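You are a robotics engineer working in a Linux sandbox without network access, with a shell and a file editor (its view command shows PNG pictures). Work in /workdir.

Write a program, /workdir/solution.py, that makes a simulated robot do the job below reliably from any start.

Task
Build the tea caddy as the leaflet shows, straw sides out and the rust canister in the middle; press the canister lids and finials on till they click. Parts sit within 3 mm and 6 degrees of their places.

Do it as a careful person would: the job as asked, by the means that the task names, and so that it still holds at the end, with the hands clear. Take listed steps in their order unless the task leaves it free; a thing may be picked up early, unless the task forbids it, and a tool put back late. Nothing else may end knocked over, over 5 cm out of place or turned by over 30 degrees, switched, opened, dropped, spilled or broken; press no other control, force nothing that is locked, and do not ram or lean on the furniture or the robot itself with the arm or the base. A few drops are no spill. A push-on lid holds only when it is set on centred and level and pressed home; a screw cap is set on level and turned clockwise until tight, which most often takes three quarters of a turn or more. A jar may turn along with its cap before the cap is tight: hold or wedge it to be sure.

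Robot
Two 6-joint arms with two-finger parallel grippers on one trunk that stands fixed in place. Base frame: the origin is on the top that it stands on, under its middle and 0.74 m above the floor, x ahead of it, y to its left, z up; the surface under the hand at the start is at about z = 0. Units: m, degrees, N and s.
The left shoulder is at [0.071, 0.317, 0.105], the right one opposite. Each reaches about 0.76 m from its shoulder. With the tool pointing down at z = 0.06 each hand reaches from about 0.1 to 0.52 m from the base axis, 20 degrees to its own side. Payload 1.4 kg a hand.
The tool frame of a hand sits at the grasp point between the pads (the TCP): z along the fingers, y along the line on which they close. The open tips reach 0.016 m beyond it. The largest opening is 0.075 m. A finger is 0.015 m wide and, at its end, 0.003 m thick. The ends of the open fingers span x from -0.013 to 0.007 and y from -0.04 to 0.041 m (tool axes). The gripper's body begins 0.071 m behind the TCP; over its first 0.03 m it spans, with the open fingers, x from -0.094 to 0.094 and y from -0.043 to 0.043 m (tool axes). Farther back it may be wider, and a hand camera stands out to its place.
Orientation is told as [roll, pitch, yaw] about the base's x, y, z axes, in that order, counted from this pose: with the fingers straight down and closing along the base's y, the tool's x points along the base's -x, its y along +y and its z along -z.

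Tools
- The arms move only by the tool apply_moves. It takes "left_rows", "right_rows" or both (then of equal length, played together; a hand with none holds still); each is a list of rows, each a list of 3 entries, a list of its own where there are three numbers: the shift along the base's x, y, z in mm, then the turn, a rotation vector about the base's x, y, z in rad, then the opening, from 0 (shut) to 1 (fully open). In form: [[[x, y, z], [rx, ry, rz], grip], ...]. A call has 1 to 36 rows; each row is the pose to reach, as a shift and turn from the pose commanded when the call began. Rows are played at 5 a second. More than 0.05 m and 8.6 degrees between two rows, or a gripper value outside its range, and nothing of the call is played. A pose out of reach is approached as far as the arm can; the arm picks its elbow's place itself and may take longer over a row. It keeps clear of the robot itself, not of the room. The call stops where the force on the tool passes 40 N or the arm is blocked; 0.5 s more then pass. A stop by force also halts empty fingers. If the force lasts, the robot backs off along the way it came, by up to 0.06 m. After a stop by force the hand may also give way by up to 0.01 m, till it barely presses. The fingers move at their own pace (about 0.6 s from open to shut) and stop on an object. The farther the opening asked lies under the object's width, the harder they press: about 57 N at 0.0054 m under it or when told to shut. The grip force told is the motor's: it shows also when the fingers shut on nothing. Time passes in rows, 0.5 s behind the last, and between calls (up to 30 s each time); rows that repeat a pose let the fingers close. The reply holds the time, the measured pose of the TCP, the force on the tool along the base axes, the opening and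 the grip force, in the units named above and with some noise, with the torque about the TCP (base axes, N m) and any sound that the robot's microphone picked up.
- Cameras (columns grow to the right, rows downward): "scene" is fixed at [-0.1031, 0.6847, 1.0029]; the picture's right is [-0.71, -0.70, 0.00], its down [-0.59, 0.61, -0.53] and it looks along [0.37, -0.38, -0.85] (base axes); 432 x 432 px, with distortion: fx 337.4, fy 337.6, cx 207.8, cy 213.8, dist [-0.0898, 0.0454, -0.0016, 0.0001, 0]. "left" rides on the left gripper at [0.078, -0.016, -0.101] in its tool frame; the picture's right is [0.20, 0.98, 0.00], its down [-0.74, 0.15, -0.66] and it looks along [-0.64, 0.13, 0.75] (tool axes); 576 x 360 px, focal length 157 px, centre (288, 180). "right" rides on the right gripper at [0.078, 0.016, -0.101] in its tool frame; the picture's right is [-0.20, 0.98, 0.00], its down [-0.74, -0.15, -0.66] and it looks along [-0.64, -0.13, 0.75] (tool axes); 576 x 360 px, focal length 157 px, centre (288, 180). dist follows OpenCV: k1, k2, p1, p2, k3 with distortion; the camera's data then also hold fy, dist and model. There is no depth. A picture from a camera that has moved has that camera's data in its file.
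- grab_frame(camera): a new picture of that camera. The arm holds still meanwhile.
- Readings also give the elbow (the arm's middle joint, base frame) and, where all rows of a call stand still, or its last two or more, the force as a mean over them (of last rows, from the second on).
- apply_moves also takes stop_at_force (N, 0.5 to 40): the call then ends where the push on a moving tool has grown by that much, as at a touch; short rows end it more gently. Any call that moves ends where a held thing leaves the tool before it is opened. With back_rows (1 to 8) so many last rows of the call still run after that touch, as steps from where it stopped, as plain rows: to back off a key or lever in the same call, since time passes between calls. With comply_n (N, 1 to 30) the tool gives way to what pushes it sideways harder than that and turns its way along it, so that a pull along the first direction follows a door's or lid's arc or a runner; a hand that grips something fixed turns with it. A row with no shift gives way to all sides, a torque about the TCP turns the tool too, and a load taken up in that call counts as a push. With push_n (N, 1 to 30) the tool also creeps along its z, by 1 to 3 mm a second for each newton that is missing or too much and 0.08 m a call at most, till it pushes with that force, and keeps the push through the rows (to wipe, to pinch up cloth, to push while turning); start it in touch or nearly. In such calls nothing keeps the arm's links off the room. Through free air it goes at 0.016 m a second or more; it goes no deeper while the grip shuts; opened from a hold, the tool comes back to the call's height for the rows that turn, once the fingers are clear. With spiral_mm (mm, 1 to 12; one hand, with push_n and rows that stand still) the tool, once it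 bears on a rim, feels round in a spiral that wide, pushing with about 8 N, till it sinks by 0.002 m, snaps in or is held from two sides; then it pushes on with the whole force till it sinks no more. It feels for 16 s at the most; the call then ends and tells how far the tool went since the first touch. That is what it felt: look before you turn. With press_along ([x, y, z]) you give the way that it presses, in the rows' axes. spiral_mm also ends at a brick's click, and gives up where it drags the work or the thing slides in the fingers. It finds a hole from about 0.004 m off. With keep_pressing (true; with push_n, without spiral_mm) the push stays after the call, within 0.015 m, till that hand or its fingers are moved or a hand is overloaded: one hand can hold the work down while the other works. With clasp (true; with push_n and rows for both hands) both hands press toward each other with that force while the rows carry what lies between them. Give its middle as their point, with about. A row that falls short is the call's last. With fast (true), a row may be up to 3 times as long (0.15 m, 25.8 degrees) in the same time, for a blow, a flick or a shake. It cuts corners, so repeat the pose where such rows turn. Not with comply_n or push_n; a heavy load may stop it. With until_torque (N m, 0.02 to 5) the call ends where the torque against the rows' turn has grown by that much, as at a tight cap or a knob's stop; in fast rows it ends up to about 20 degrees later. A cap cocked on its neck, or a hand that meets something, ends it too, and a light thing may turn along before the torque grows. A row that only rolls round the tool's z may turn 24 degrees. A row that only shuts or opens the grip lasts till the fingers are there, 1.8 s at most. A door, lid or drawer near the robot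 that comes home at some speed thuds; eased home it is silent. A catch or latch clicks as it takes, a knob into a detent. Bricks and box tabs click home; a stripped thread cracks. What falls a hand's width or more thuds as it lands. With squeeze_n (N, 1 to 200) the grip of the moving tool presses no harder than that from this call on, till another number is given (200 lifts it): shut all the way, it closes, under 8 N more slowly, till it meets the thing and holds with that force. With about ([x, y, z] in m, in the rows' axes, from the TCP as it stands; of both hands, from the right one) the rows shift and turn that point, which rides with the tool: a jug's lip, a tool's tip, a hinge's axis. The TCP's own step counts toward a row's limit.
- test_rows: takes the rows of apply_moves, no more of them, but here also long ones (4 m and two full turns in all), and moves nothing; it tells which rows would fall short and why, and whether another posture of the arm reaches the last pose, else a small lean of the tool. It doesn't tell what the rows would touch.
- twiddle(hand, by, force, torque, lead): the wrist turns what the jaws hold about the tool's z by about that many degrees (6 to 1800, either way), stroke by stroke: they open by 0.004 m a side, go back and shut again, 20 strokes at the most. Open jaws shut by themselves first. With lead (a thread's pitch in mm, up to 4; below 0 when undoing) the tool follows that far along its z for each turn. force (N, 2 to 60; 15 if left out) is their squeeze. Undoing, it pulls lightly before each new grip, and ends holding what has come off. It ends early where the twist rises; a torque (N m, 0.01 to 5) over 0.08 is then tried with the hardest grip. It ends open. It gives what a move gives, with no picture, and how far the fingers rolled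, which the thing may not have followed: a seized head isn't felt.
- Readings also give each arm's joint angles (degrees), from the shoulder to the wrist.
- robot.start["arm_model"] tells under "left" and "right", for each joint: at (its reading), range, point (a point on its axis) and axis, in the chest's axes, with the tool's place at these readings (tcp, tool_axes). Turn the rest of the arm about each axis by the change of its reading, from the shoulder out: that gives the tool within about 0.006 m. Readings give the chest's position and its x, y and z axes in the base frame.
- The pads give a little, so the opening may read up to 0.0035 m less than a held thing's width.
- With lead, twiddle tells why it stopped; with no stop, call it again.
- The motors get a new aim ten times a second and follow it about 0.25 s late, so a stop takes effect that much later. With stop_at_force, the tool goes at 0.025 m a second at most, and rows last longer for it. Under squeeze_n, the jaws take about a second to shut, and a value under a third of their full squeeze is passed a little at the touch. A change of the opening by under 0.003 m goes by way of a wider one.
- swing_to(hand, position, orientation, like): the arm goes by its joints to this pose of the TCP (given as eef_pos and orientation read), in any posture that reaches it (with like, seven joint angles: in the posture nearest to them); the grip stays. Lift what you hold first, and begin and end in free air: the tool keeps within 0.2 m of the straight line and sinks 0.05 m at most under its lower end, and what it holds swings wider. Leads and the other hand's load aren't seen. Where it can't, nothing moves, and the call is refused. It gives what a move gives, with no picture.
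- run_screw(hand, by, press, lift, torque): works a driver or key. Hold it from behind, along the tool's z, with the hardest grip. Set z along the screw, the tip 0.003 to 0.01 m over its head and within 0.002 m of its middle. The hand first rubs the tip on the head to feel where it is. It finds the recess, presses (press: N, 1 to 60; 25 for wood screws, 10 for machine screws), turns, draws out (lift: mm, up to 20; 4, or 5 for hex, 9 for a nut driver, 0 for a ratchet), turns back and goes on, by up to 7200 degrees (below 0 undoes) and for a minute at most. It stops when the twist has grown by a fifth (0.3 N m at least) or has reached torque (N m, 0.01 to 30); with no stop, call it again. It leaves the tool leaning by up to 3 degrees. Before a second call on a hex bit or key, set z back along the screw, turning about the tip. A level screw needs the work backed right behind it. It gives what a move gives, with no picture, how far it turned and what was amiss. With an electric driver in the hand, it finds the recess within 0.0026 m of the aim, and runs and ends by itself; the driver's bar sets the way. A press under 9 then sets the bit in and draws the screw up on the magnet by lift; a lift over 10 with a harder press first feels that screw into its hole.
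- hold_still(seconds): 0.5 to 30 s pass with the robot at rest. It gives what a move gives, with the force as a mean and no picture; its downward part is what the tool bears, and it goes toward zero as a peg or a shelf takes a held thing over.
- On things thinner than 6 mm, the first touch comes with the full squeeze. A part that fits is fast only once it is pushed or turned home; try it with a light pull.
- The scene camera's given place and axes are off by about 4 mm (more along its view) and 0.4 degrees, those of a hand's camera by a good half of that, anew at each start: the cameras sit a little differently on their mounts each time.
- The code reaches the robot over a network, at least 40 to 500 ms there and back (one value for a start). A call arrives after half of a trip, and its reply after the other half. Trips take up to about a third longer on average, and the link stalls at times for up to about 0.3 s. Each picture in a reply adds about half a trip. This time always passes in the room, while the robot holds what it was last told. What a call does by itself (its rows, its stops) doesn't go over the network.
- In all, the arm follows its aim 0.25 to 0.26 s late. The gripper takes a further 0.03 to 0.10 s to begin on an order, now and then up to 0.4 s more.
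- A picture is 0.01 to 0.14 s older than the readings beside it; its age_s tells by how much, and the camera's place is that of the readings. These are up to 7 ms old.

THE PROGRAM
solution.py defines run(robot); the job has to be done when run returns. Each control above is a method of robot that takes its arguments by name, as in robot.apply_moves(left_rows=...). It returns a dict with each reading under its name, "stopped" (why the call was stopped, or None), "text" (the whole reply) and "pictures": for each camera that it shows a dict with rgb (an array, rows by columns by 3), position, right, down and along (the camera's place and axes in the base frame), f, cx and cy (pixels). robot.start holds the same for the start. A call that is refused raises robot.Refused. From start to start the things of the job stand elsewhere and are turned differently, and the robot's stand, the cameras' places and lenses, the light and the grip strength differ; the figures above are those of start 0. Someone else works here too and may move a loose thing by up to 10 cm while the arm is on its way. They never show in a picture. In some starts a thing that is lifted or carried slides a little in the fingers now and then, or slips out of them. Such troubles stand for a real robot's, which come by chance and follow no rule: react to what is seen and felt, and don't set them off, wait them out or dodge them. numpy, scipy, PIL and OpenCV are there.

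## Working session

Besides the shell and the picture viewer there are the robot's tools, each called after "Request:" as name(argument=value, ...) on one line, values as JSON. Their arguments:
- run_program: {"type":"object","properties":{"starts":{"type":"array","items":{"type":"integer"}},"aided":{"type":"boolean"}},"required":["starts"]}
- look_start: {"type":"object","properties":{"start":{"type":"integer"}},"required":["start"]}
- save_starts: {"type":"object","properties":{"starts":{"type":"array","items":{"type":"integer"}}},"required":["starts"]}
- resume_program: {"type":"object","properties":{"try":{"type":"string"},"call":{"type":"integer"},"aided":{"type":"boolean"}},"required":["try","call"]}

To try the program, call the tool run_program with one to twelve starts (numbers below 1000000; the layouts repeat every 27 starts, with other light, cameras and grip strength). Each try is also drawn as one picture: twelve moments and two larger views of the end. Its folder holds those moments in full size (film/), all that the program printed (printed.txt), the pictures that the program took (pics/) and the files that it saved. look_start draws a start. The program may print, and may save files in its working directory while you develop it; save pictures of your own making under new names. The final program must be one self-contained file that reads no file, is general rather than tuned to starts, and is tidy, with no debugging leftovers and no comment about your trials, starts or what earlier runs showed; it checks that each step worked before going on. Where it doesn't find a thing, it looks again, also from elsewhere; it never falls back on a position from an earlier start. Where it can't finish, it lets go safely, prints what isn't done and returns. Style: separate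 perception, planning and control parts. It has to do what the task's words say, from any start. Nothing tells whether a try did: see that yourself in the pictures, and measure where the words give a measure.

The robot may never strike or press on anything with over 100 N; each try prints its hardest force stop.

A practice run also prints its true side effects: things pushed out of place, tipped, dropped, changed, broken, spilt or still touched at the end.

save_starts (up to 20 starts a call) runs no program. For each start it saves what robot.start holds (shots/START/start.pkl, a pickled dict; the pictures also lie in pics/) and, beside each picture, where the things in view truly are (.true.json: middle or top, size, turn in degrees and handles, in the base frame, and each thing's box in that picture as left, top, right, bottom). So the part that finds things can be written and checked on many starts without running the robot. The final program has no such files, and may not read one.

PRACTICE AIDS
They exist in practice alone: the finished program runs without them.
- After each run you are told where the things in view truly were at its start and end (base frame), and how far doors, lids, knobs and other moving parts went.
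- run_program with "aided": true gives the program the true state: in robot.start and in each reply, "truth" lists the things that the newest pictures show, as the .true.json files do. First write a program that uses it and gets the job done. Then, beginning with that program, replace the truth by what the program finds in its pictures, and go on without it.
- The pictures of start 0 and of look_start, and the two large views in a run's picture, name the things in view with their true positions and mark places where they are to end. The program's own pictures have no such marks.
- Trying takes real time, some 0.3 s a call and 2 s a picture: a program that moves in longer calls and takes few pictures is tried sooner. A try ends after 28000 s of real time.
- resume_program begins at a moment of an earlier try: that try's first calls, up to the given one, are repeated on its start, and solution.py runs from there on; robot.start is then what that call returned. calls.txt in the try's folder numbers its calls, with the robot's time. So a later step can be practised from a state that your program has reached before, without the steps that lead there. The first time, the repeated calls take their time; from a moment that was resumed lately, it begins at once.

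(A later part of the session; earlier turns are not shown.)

View /workdir/v/a.png

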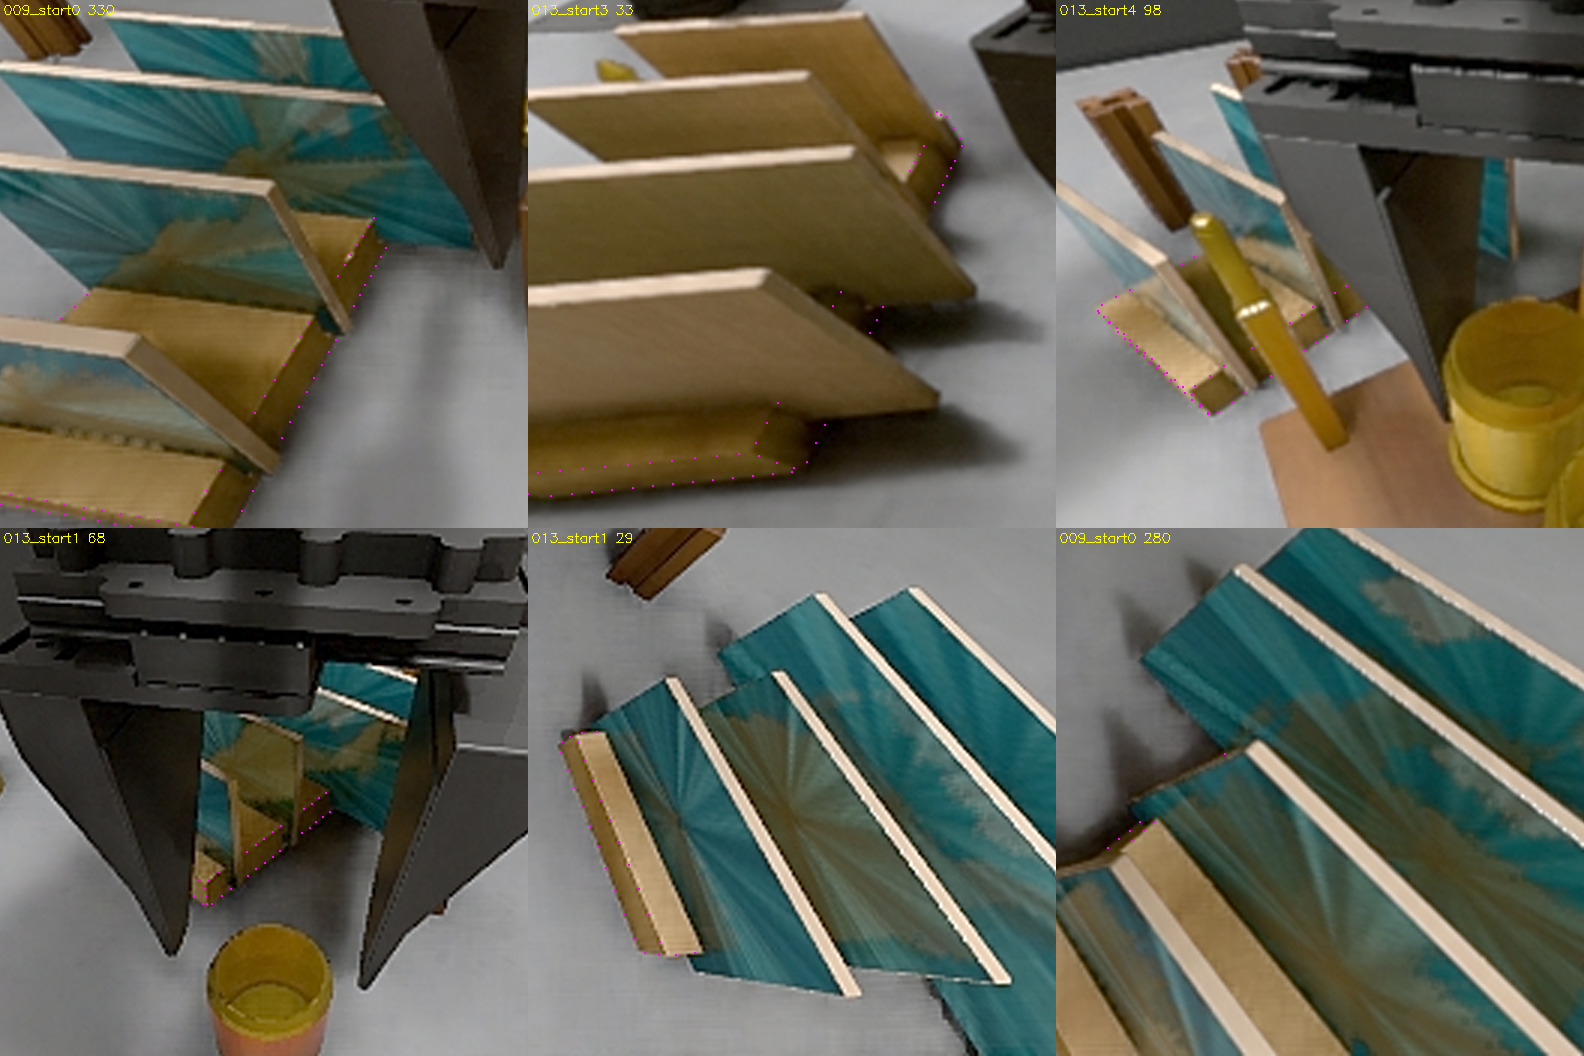

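View /workdir/v/b.png

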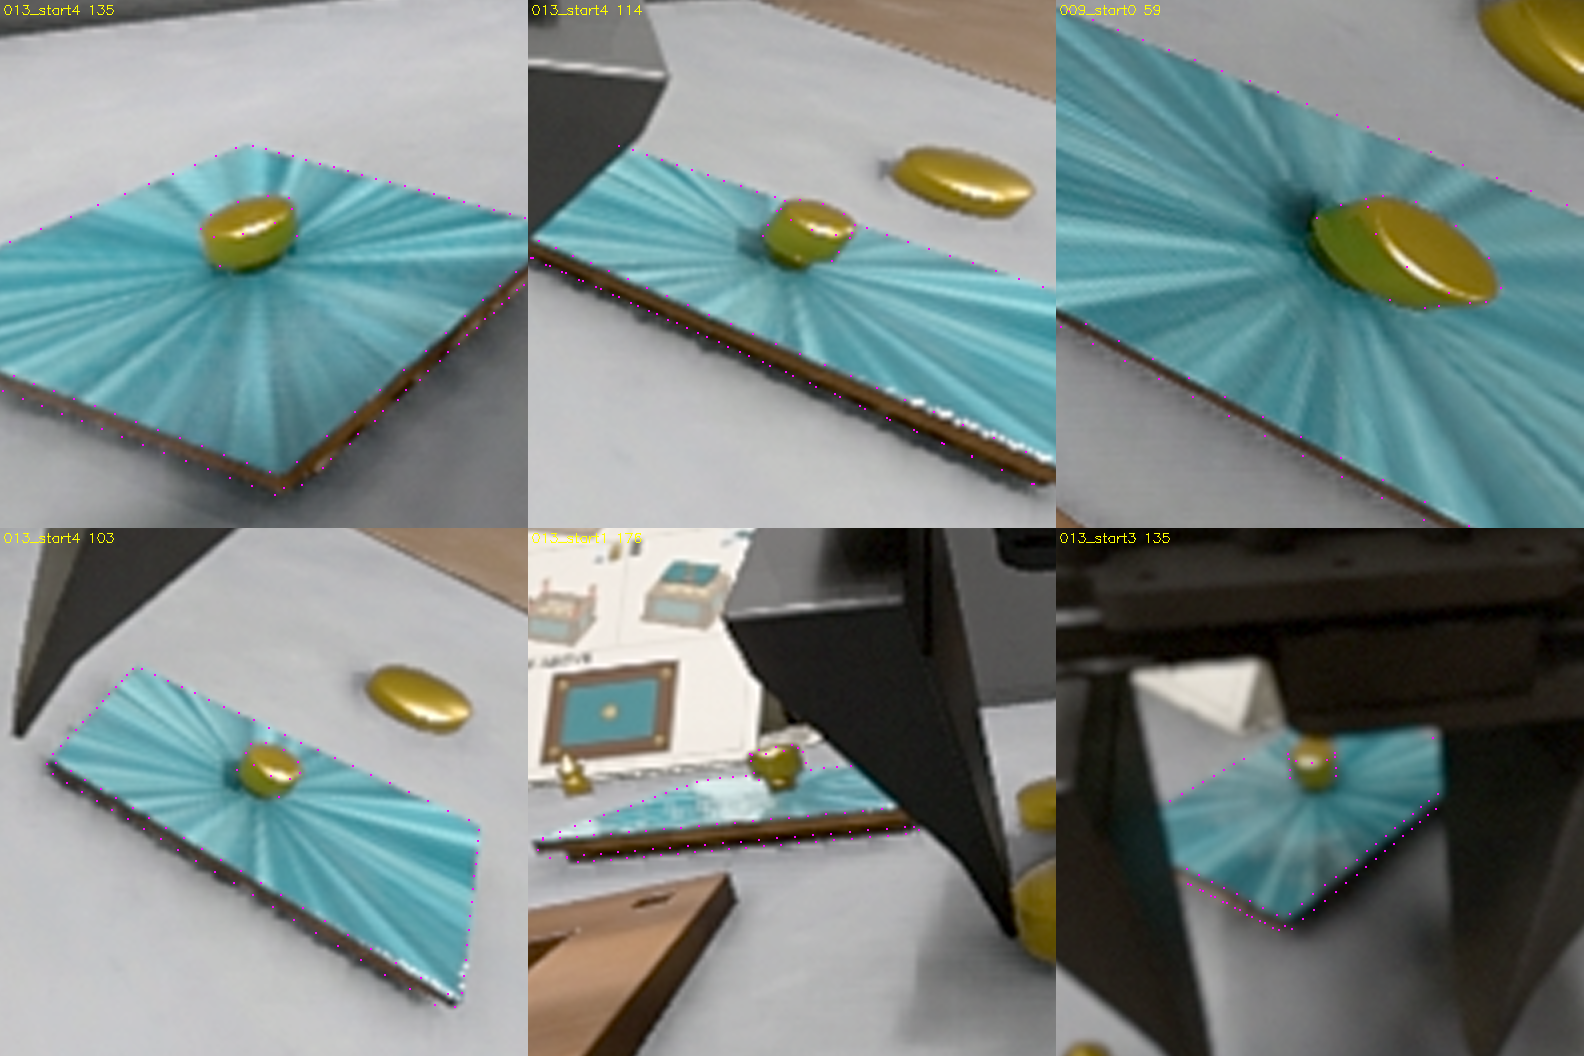

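```bash
cd /workdir; . ./env.sh; wc -l src/*.py; cat src/a_base.py src/b_shapes.py src/b_thekinds.py
```

```text
  241 src/a_base.py
   86 src/b_shapes.py
   77 src/b_thekinds.py
   70 src/c_kin.py
  175 src/d_see.py
  250 src/e_scene.py
  143 src/f_find.py
  137 src/g_room.py
  172 src/h_plan.py
  129 src/i_arm.py
  202 src/j_hands.py
  156 src/k_job.py
 1838 total
"""Builds the tea caddy with two soft arms, guided by the cameras on their hands.

The file has six parts: geometry, shapes of the things, kinematics, perception,
planning, control, and at the end the job itself. Lengths are metres and angles
radians, except in the tables of shapes, which are in millimetres.
"""
import functools
import itertools

import cv2
import numpy as np
from scipy.spatial.transform import Rotation

MM = 0.001
DEG = np.pi / 180


# =============================================================================
# Geometry
# =============================================================================

def skew(v):
    return np.array([[0, -v[2], v[1]], [v[2], 0, -v[0]], [-v[1], v[0], 0]])


def turn(vector):
    """The rotation matrix of a rotation vector."""
    angle = np.linalg.norm(vector)
    k = skew(np.divide(vector, max(angle, 1e-12)))
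    return np.eye(3) + np.sin(angle) * k + (1 - np.cos(angle)) * k @ k


def turn_of(matrix):
    return Rotation.from_matrix(matrix).as_rotvec()


def frame(rotation=np.eye(3), place=(0, 0, 0)):
    pose = np.eye(4)
    pose[:3, :3], pose[:3, 3] = rotation, place
    return pose


def upright(x=0.0, y=0.0, z=0.0, yaw=0.0):
    return frame(turn([0, 0, yaw]), (x, y, z))


def inverse(pose):
    return frame(pose[:3, :3].T, -pose[:3, :3].T @ pose[:3, 3])


def apply(pose, points):
    return np.asarray(points) @ pose[:3, :3].T + pose[:3, 3]


def nudged(pose, step):
    """The pose shifted by step[:3] and turned by step[3:] about its own origin."""
    return frame(turn(step[3:]) @ pose[:3, :3], pose[:3, 3] + step[:3])


def gap(start, goal):
    """The step that nudges one pose onto another."""
    return np.r_[goal[:3, 3] - start[:3, 3], turn_of(goal[:3, :3] @ start[:3, :3].T)]


def raised(poses, height):
    poses = poses.copy()
    poses[..., 2, 3] += height
    return poses


def pivot(point):
    """Maps a step about this point to the same motion told about the origin."""
    matrix = np.eye(6)
    matrix[:3, 3:] = skew(point)
    return matrix


def in_axes(pose):
    """Maps a step in the pose's own axes to the same motion told about the origin."""
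    return pivot(pose[:3, 3]) @ np.kron(np.eye(2), pose[:3, :3])


def yaw_of(pose):
    return np.arctan2(pose[1, 0], pose[0, 0])


def wrap(angle, period=2 * np.pi):
    return (angle + period / 2) % period - period / 2


def unit(vectors):
    return vectors / np.maximum(np.linalg.norm(vectors, axis=-1, keepdims=True), 1e-12)


def size(vector):
    return float(np.linalg.norm(vector))


FINGERS_DOWN = np.diag([-1.0, 1.0, -1.0])


class Solid:
    """A convex solid, the meet of the half-spaces normals . x <= offsets."""
    bore = 0.0

    def hit(self, eye, rays):
        """Which rays hit the solid, how far off, and the surface's normal there."""
        slope = rays @ self.normals.T
        crossing = (self.offsets - self.normals @ eye) / np.where(abs(slope) < 1e-9, 1e-9, slope)
        entries = np.where(slope <= -1e-9, crossing, -9.0)
        near, normal = entries.max(1), self.normals[entries.argmax(1)]
        far = np.where(slope > -1e-9, crossing, 9.0).min(1)
        if self.bore:
            start, flat = (eye - self.centre)[:2], rays[:, :2]
            a, b = (flat * flat).sum(1) + 1e-12, flat @ start
            root = np.sqrt(np.maximum(b * b - a * (start @ start - self.bore ** 2), 0))
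            wall = (root - b) / a
            hollow = ((-root - b) / a < near) & (near < wall)
            near = np.where(hollow, wall, near)
            inward = np.c_[-(start + flat * wall[:, None]) / self.bore, np.zeros(len(rays))]
            normal = np.where(hollow[:, None], inward, normal)
        return (near < far) & (near > 0), near, normal


def corner_distance(beyond):
    """The distance from a solid, given the distances beyond its square-set faces; below 0 inside."""
    return np.linalg.norm(np.maximum(beyond, 0), axis=-1) + np.minimum(beyond.max(-1), 0)


def along(a, b, step):
    """Evenly spread points on a straight edge, and its direction at each."""
    count = max(1, round(size(b - a) / step))
    return a + np.outer((np.arange(count) + 0.5) / count, b - a), np.tile(unit(b - a), (count, 1))


class Block(Solid):
    """A box, or a wedge between two level rectangles (x0, x1, y0, y1), in mm."""
    EDGES = [(i, (i + 1) % 4, 4, i) for i in range(4)] + [(i + 4, (i + 1) % 4 + 4, 5, i) for i in range(4)] \
        + [(i, i + 4, (i - 1) % 4, i) for i in range(4)]

    def __init__(self, stuff, z0, z1, low, high=None, traced=True):
        self.stuff, self.traced = stuff, traced
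        c = np.array([(r[i], r[j], z) for r, z in ((low, z0), (high or low, z1))
                      for i, j in ((0, 2), (1, 2), (1, 3), (0, 3))]) * MM
        sides = [unit(np.cross(c[(i + 1) % 4] - c[i], c[i + 4] - c[i])) for i in range(4)]
        self.corners, self.normals = c, np.array(sides + [(0, 0, -1), (0, 0, 1)])
        self.offsets = (self.normals * c[[0, 1, 2, 3, 0, 4]]).sum(1)
        self.centre = c.mean(0)
        self.radius = np.linalg.norm(c - self.centre, axis=1).max()

    def distance(self, points):
        return corner_distance(points @ self.normals.T - self.offsets)

    def edges(self, eye, step):
        facing = self.normals @ eye > self.offsets
        return [along(self.corners[a], self.corners[b], step)
                for a, b, f, g in self.EDGES if facing[f] or facing[g]]


class Round(Solid):
    """An upright cylinder, tube or cut cone, in mm."""

    def __init__(self, stuff, z0, z1, r0, r1=None, at=(0, 0), bore=0.0, traced=True):
        self.stuff, self.traced, self.bore = stuff, traced, bore * MM
        self.z, self.r = np.array([z0, z1]) * MM, np.array([r0, r1 or r0]) * MM
        self.foot = np.r_[at, 0] * MM
        self.taper = (self.r[0] - self.r[1]) / (self.z[1] - self.z[0])
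        angles = np.arange(24) * np.pi / 12
        sides = unit(np.c_[np.cos(angles), np.sin(angles), np.full(24, self.taper)])
        reach = (self.r[0] + self.taper * self.z[0]) / np.hypot(1, self.taper)
        self.normals = np.vstack([sides, (0, 0, -1), (0, 0, 1)])
        self.offsets = np.r_[reach + sides @ self.foot, -self.z[0], self.z[1]]
        self.centre = self.foot + (0, 0, self.z.mean())
        self.radius = 1.02 * np.hypot(self.r.max(), (self.z[1] - self.z[0]) / 2)

    def distance(self, points):
        z = points[..., 2]
        wall = np.linalg.norm(points[..., :2] - self.foot[:2], axis=-1) - self.r[0] + self.taper * (z - self.z[0])
        return corner_distance(np.stack([wall / np.hypot(1, self.taper), self.z[0] - z, z - self.z[1]], -1))

    def edges(self, eye, step):
        found = []
        for z, r in list(zip(self.z, self.r)) + [(z, self.bore) for z in self.z if self.bore]:
            count = max(6, int(2 * np.pi * r / step))
            a = (np.arange(count) + 0.5) * 2 * np.pi / count
            found.append((self.foot + np.c_[r * np.cos(a), r * np.sin(a), np.full(count, z)],
                          np.c_[-np.sin(a), np.cos(a), np.zeros(count)]))
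        eye = eye - self.foot
        graze = (self.r[0] - self.taper * (eye[2] - self.z[0])) / max(size(eye[:2]), 1e-9)
        for side in (-1, 1) if abs(graze) < 1 else ():
            a = np.arctan2(eye[1], eye[0]) + side * np.arccos(graze)
            ends = self.foot + np.c_[self.r * np.cos(a), self.r * np.sin(a), self.z]
            found.append(along(ends[0], ends[1], step))
        return found


class Shape:
    """Solids that move as one: those that are seen, and plainer ones to keep clear of."""

    def __init__(self, solids, hull=None):
        self.solids, self.hull = solids, hull or solids
        centres = np.array([s.centre for s in solids])
        self.centre = (centres.min(0) + centres.max(0)) / 2
        self.radius = max(size(s.centre - self.centre) + s.radius for s in solids + self.hull)

    def balls(self):
        """Small balls (x, y, z, radius) that fill the shape."""
        cell = max(2 * MM, self.radius / 35)
        axes = (np.arange(middle - self.radius, middle + self.radius, cell) for middle in self.centre)
        grid = np.stack(np.meshgrid(*axes), -1).reshape(-1, 3)
        inside = grid[np.min([solid.distance(grid) for solid in self.hull], 0) < 0]
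        cells = np.unique((inside - inside.min(0)) // (3.97 * max(cell, 2.5 * MM)), axis=0, return_inverse=True)[1].ravel()
        centres = np.transpose([np.bincount(cells, axis) for axis in inside.T]) / np.bincount(cells)[:, None]
        depths = -np.min([solid.distance(centres) for solid in self.hull], 0)
        return np.c_[centres, np.clip(depths + 1.5 * MM, 3 * MM, 7 * MM)]


def cast(eye, rays, placed):
    """Traces rays through (pose, shape) pairs: depth, stuff, normal and index of what each hits."""
    count = len(rays)
    depth, stuff = np.full(count, 9.0), np.zeros(count, int)
    normal, owner = np.zeros((count, 3)), np.full(count, -1)
    for index, (pose, shape) in enumerate(placed):
        chosen = grazing(apply(pose, shape.centre) - eye, shape.radius, rays)
        start, local = (eye - pose[:3, 3]) @ pose[:3, :3], rays[chosen] @ pose[:3, :3]
        for solid in shape.solids if len(chosen) else ():
            close = grazing(solid.centre - start, solid.radius, local)
            if len(close):
                hits, near, facing = solid.hit(start, local[close])
                hits &= near < depth[chosen[close]]
                close = chosen[close[hits]]
                depth[close], stuff[close], owner[close] = near[hits], solid.stuff, index
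                normal[close] = facing[hits] @ pose[:3, :3].T
    return depth, stuff, normal, owner


def grazing(centre, radius, rays):
    """The indices of the rays from the origin that pass through a ball."""
    beyond = centre @ centre - radius ** 2
    return np.flatnonzero(rays @ centre > (np.sqrt(beyond) if beyond > 0 else -9))


# =============================================================================
# Shapes of the things, in mm, each standing on z = 0
# =============================================================================

TABLE, DARK, WOOD, HOLE, BRASS, TEAL, RUST, GOLD, PALE, BOARD, PAPER = range(11)
TINTS = np.array([(0, 0, 0), (0, 0, -.25), (.48, -.08, -.08), (.58, -.2, -.36), (.63, .24, -.13), (-.43, .34, -.1),
                  (.65, -.19, -.15), (.57, .26, -.07), (.31, 0, .04), (.56, .1, -.12), (.08, .02, .14)])
CORNERS = [(1, 1), (-1, 1), (-1, -1), (1, -1)]


def square(x, y=None, at=(0, 0)):
    """A rectangle by its half widths."""
    return at[0] - x, at[0] + x, at[1] - (y or x), at[1] + (y or x)


RODS = [(80 * i, 50 * j) for i, j in CORNERS]
RINGS = [(-47, 0), (0, 0), (47, 0)]

PLINTH = Shape([Block(WOOD, 0, 16, square(99.4, 69.6))]
               + [Block(BRASS, 16, 74, square(3.6, at=rod)) for rod in RODS]
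               + [Round(BRASS, 74, 92.5, 2.9, at=rod) for rod in RODS]
               + [Round(BRASS, 16, 20.6, 23.4, at=ring, bore=21) for ring in RINGS],
               [Block(WOOD, 0, 16, square(100, 70)), Block(BRASS, 16, 20.6, square(70.5, 23.5))]
               + [Round(BRASS, 16, 96, 5, 4, at=rod) for rod in RODS])


def canister(stuff):
    return Shape([Round(BRASS, 0, 3, 20.15), Round(stuff, 3, 35.2, 20.15, bore=18),
                  Round(BRASS, 35.2, 42.3, 19.3, 18.3, bore=17.5), Round(BRASS, 3, 35.3, 19.3, bore=17.5, traced=False)], [Round(stuff, 0, 42.5, 20.4)])


def sheets(half, y=0, z=0):
    """The layers of a panel with its straw side towards -y."""
    return [Block(PALE, z, z + 58.5, square(half - 0.6, 2.27, (0, y))),
            Block(TEAL, z, z + 58.5, square(half - 0.6, 0.03, (0, y - 2.27)), traced=False),
            Block(BOARD, z, z + 58.5, square(half - 0.6, 0.03, (0, y + 2.27)), traced=False)]


def panel(half):
    return Shape(sheets(half), [Block(PALE, 0, 59, square(half, 2.5))])


CAP = Shape([Round(BRASS, 0, 9.3, 20.85), Round(BRASS, 9.3, 12, 20.85, 8, traced=False)], [Round(BRASS, 0, 12, 21.3)])
POST = Shape([Block(WOOD, 0, 59, square(4.2, at=(7.45 * i, 7.45 * j))) for i, j in CORNERS]
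             + [Block(WOOD, 0, 59, square(8.25, 3.25)), Block(WOOD, 0, 59, square(3.25, 8.25)),
                Block(HOLE, 59, 59.05, square(4.27))], [Block(WOOD, 0, 59.5, square(12))])
COLLAR_BARS = [(-93.75, 93.75, 38.25, 63.85), (-93.75, 93.75, -63.85, -38.25),
               (68.2, 93.75, -38.25, 38.25), (-93.75, -68.2, -38.25, 38.25)]
COLLAR = Shape([Block(WOOD, 0, 9.2, bar) for bar in COLLAR_BARS]
               + [Block(HOLE, 9.2, 9.25, square(3.9, at=rod)) for rod in RODS],
               [Block(WOOD, 0, 10, bar) for bar in COLLAR_BARS])
FINIAL = Shape([Round(BRASS, 0, 11.8, 7.05), Round(BRASS, 11.8, 16.5, 5, traced=False), Round(BRASS, 16.5, 21.8, 6.5, 1.9)],
               [Round(BRASS, 0, 23, 7.3)])
SUNBURST = Shape([Block(WOOD, 0, 4.4, square(67, 37.5)), Block(WOOD, 4.4, 11.4, square(70.2, 43.7)),
                  Block(TEAL, 11.4, 11.45, square(70.2, 43.7), traced=False),
                  Round(BRASS, 11.4, 18.8, 6, 9.5, traced=False), Round(BRASS, 18.8, 28.8, 9.55)],
                 [Block(TEAL, 0, 11.5, square(70.5, 44)), Round(BRASS, 11.5, 31, 9.8)])
SLOTS = [(41, -60, 5), (41, -20, 5), (71, 20, 5), (71, 60, 5)]
RACK = Shape([Block(BOARD, 0, 16.2, square(34.9, 76))])
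LEAFLET = Shape([Block(PAPER, 0, 270, (0, 2, -210, 210), (125.5, 127.5, -210, 210))],
                [Block(PAPER, 0, 280, (-6, 190, -218, 218), (120, 140, -218, 218))])

OPEN = 0.075


# A finger's cross-sections in the tool's axes: z, back x, front x, thickness.
FINGER = [(-62, -85, 9, 24), (-50, -50, 9, 20.2), (-4.5, -20.4, 6.8, 4.6), (12, -7.8, 6.2, 3.5), (16, -2.6, 5.3, 2.2)]


def gripper(width, sections=FINGER):
    """A gripper opened to this width (mm), as its own camera sees it."""
    fingers = [Block(DARK, a[0], b[0], *((s[1], s[2], *sorted((way * width / 2, way * (width / 2 + s[3])))) for s in (a, b)),
                     traced=a[0] > -55) for a, b in zip(sections, sections[1:]) for way in (1, -1)]
    return Shape(fingers + [Block(DARK, -92, -62, (-90, 0, -45, 45), traced=False),
                            Block(DARK, -80, -62, (-90, 6, -width / 2 - 26, width / 2 + 26), traced=False),
                            Round(DARK, -200, -90, 32, at=(-44, 0), traced=False)])


MAST = Shape([Round(DARK, 0, 75, 58), Round(DARK, 75, 800, 40, at=(-12, 0))])
FOOT = Shape([Round(DARK, 0, 150, 50), Block(DARK, 0, 12, (-50, 40, -102, 102))])
OTHER_HAND = Shape([Block(DARK, -140, 20, (-100, 110, -70, 70)), Round(DARK, -290, -140, 70, at=(-44, 0))])
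LINK = Shape([Round(DARK, -50, 50, 55)])
WALL = Shape([Block(DARK, 0, 900, (0, 100, -1000, 1000))])
CLUTTER = Shape([Block(DARK, 0, 100, (-200, 900, -600, 1000))])


# =============================================================================
# Kinds of things: how they lie, and how they may be held
# =============================================================================

class Rest:
    """A way of lying on the table, with the heights (mm), turns (degrees) and stuffs by which to look for it."""

    def __init__(self, levels, yaws=(0,), pose=np.eye(4), stuffs=None):
        self.levels, self.yaws, self.pose, self.stuffs = np.array(levels) * MM, np.array(yaws) * DEG, pose, stuffs


def lying(height, length, period):
    """The rest of a long thing on its side, its axis at this height (mm)."""
    return Rest([height, 1.5 * height], range(0, period, 12), frame(turn([0, np.pi / 2, 0]), (-length / 2 * MM, 0, height * MM)))


def off_the_table(tools):
    """Poses of the tool, raised so far that the fingers keep just clear of z = 0."""
    outline = np.array([(x * MM, 0, z * MM, 1) for z, *ends, _ in FINGER for x in ends])
    return raised(tools, np.maximum(0, 1.3 * MM - (tools[..., 2, :] @ outline.T).min(-1)))


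def grips(point, depth, yaws=(0,), step=5, cost=0.0):
    """Poses of the tool in a thing's axes that have this point between the pads, `depth` beyond the TCP (mm)."""
    axes = [turn([0, 0, yaw * DEG]) @ turn([0, lean * DEG, 0]) @ FINGERS_DOWN for yaw in yaws for lean in range(-60, 61, step)]
    return [(off_the_table(frame(a, (np.array(point) - a[:, 2] * depth) * MM)), cost) for a in axes]


def spins(count):
    """The turns that leave a thing with so many equal sides as it was."""
    return [upright(yaw=2 * np.pi * i / count) for i in range(count)]


class Kind:
    """clarity is how well its edges show at best; width is how wide it is between the pads (mm)."""

    def __init__(self, name, shape, rests=(), turns=(np.eye(4),), holds=(), width=0, clarity=1.0, feet=((0, 0),)):
        self.name, self.shape, self.rests, self.clarity = name, shape, rests, clarity
        self.turns, self.width, self.feet = np.array(turns), width * MM, np.c_[np.array(feet), np.zeros(len(feet))] * MM
        self.grips, self.costs = np.array([pose for pose, _ in holds]), np.array([cost for _, cost in holds])


def canister_kind(name, stuff):
    return Kind(name + " canister", canister(stuff), [Rest([10, 25]), lying(20.2, 42, 360)], spins(24),
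                grips((0, 0, 24), 4) + grips((0, 0, 30), 11, cost=2)[:6], 40.6)


def panel_kind(name, half):
    return Kind(name + " panel", panel(half), [Rest([58], range(0, 360, 5), stuffs={PAPER})],
                holds=grips((0, 0, 50), 7, (0, 180)) + grips((0, 0, 38), 2, (0, 180), cost=1), width=5,
                feet=[(-half, 0), (half, 0)])


def rack_with(slots):
    shape = Shape(RACK.solids + [sheet for slot in slots for sheet in sheets(*slot)])
    return Kind("rack of panels", shape, [Rest([63], range(0, 360, 5), stuffs={PAPER})], clarity=0.7)


END_OVER_END = frame(turn([np.pi, 0, 0]), (0, 0, 59.5 * MM))

PLINTHS = Kind("plinth", PLINTH, [Rest([15], range(0, 180, 10))], spins(2))
LEAFLETS = Kind("leaflet", LEAFLET, [Rest([4], range(-88, 89, 4))], clarity=0.8)
FULL_RACKS = rack_with(SLOTS)
RACKS = Kind("rack", RACK, [Rest([15], range(0, 180, 8))], spins(2))
CANISTERS = [canister_kind("teal", TEAL), canister_kind("rust", RUST), canister_kind("golden", GOLD)]
CAPS = Kind("canister lid", CAP, [Rest([7])], spins(24), grips((0, 0, 5), 12), 42)
POSTS = Kind("post", POST, [Rest([10, 30, 50], range(0, 90, 15)), lying(12, 59.5, 180)],
             spins(4) + [END_OVER_END @ spin for spin in spins(4)], 
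             grips((0, 0, 42), 3) + grips((0, 0, 27), 0, cost=1) + grips((0, 0, 52), 11, cost=2), 24)
PANELS = {41: panel_kind("short", 41), 71: panel_kind("long", 71)}
COLLARS = Kind("collar", COLLAR, [Rest([9], range(0, 180, 6))], spins(2), grips((0, 51, 5), 12, (0, 180)), 26,
               feet=RODS)
FINIALS = Kind("finial", FINIAL, [Rest([8, 16]), lying(7.1, 22, 360)], spins(24), grips((0, 0, 7), 10), 14.4)
SUNBURSTS = Kind("sunburst lid", SUNBURST, [Rest([11], range(0, 180, 8), stuffs={TEAL, BRASS})], spins(2),
                 grips((0, 0, 24), 7, range(0, 180, 15), 10), 19.4, clarity=0.7)
```

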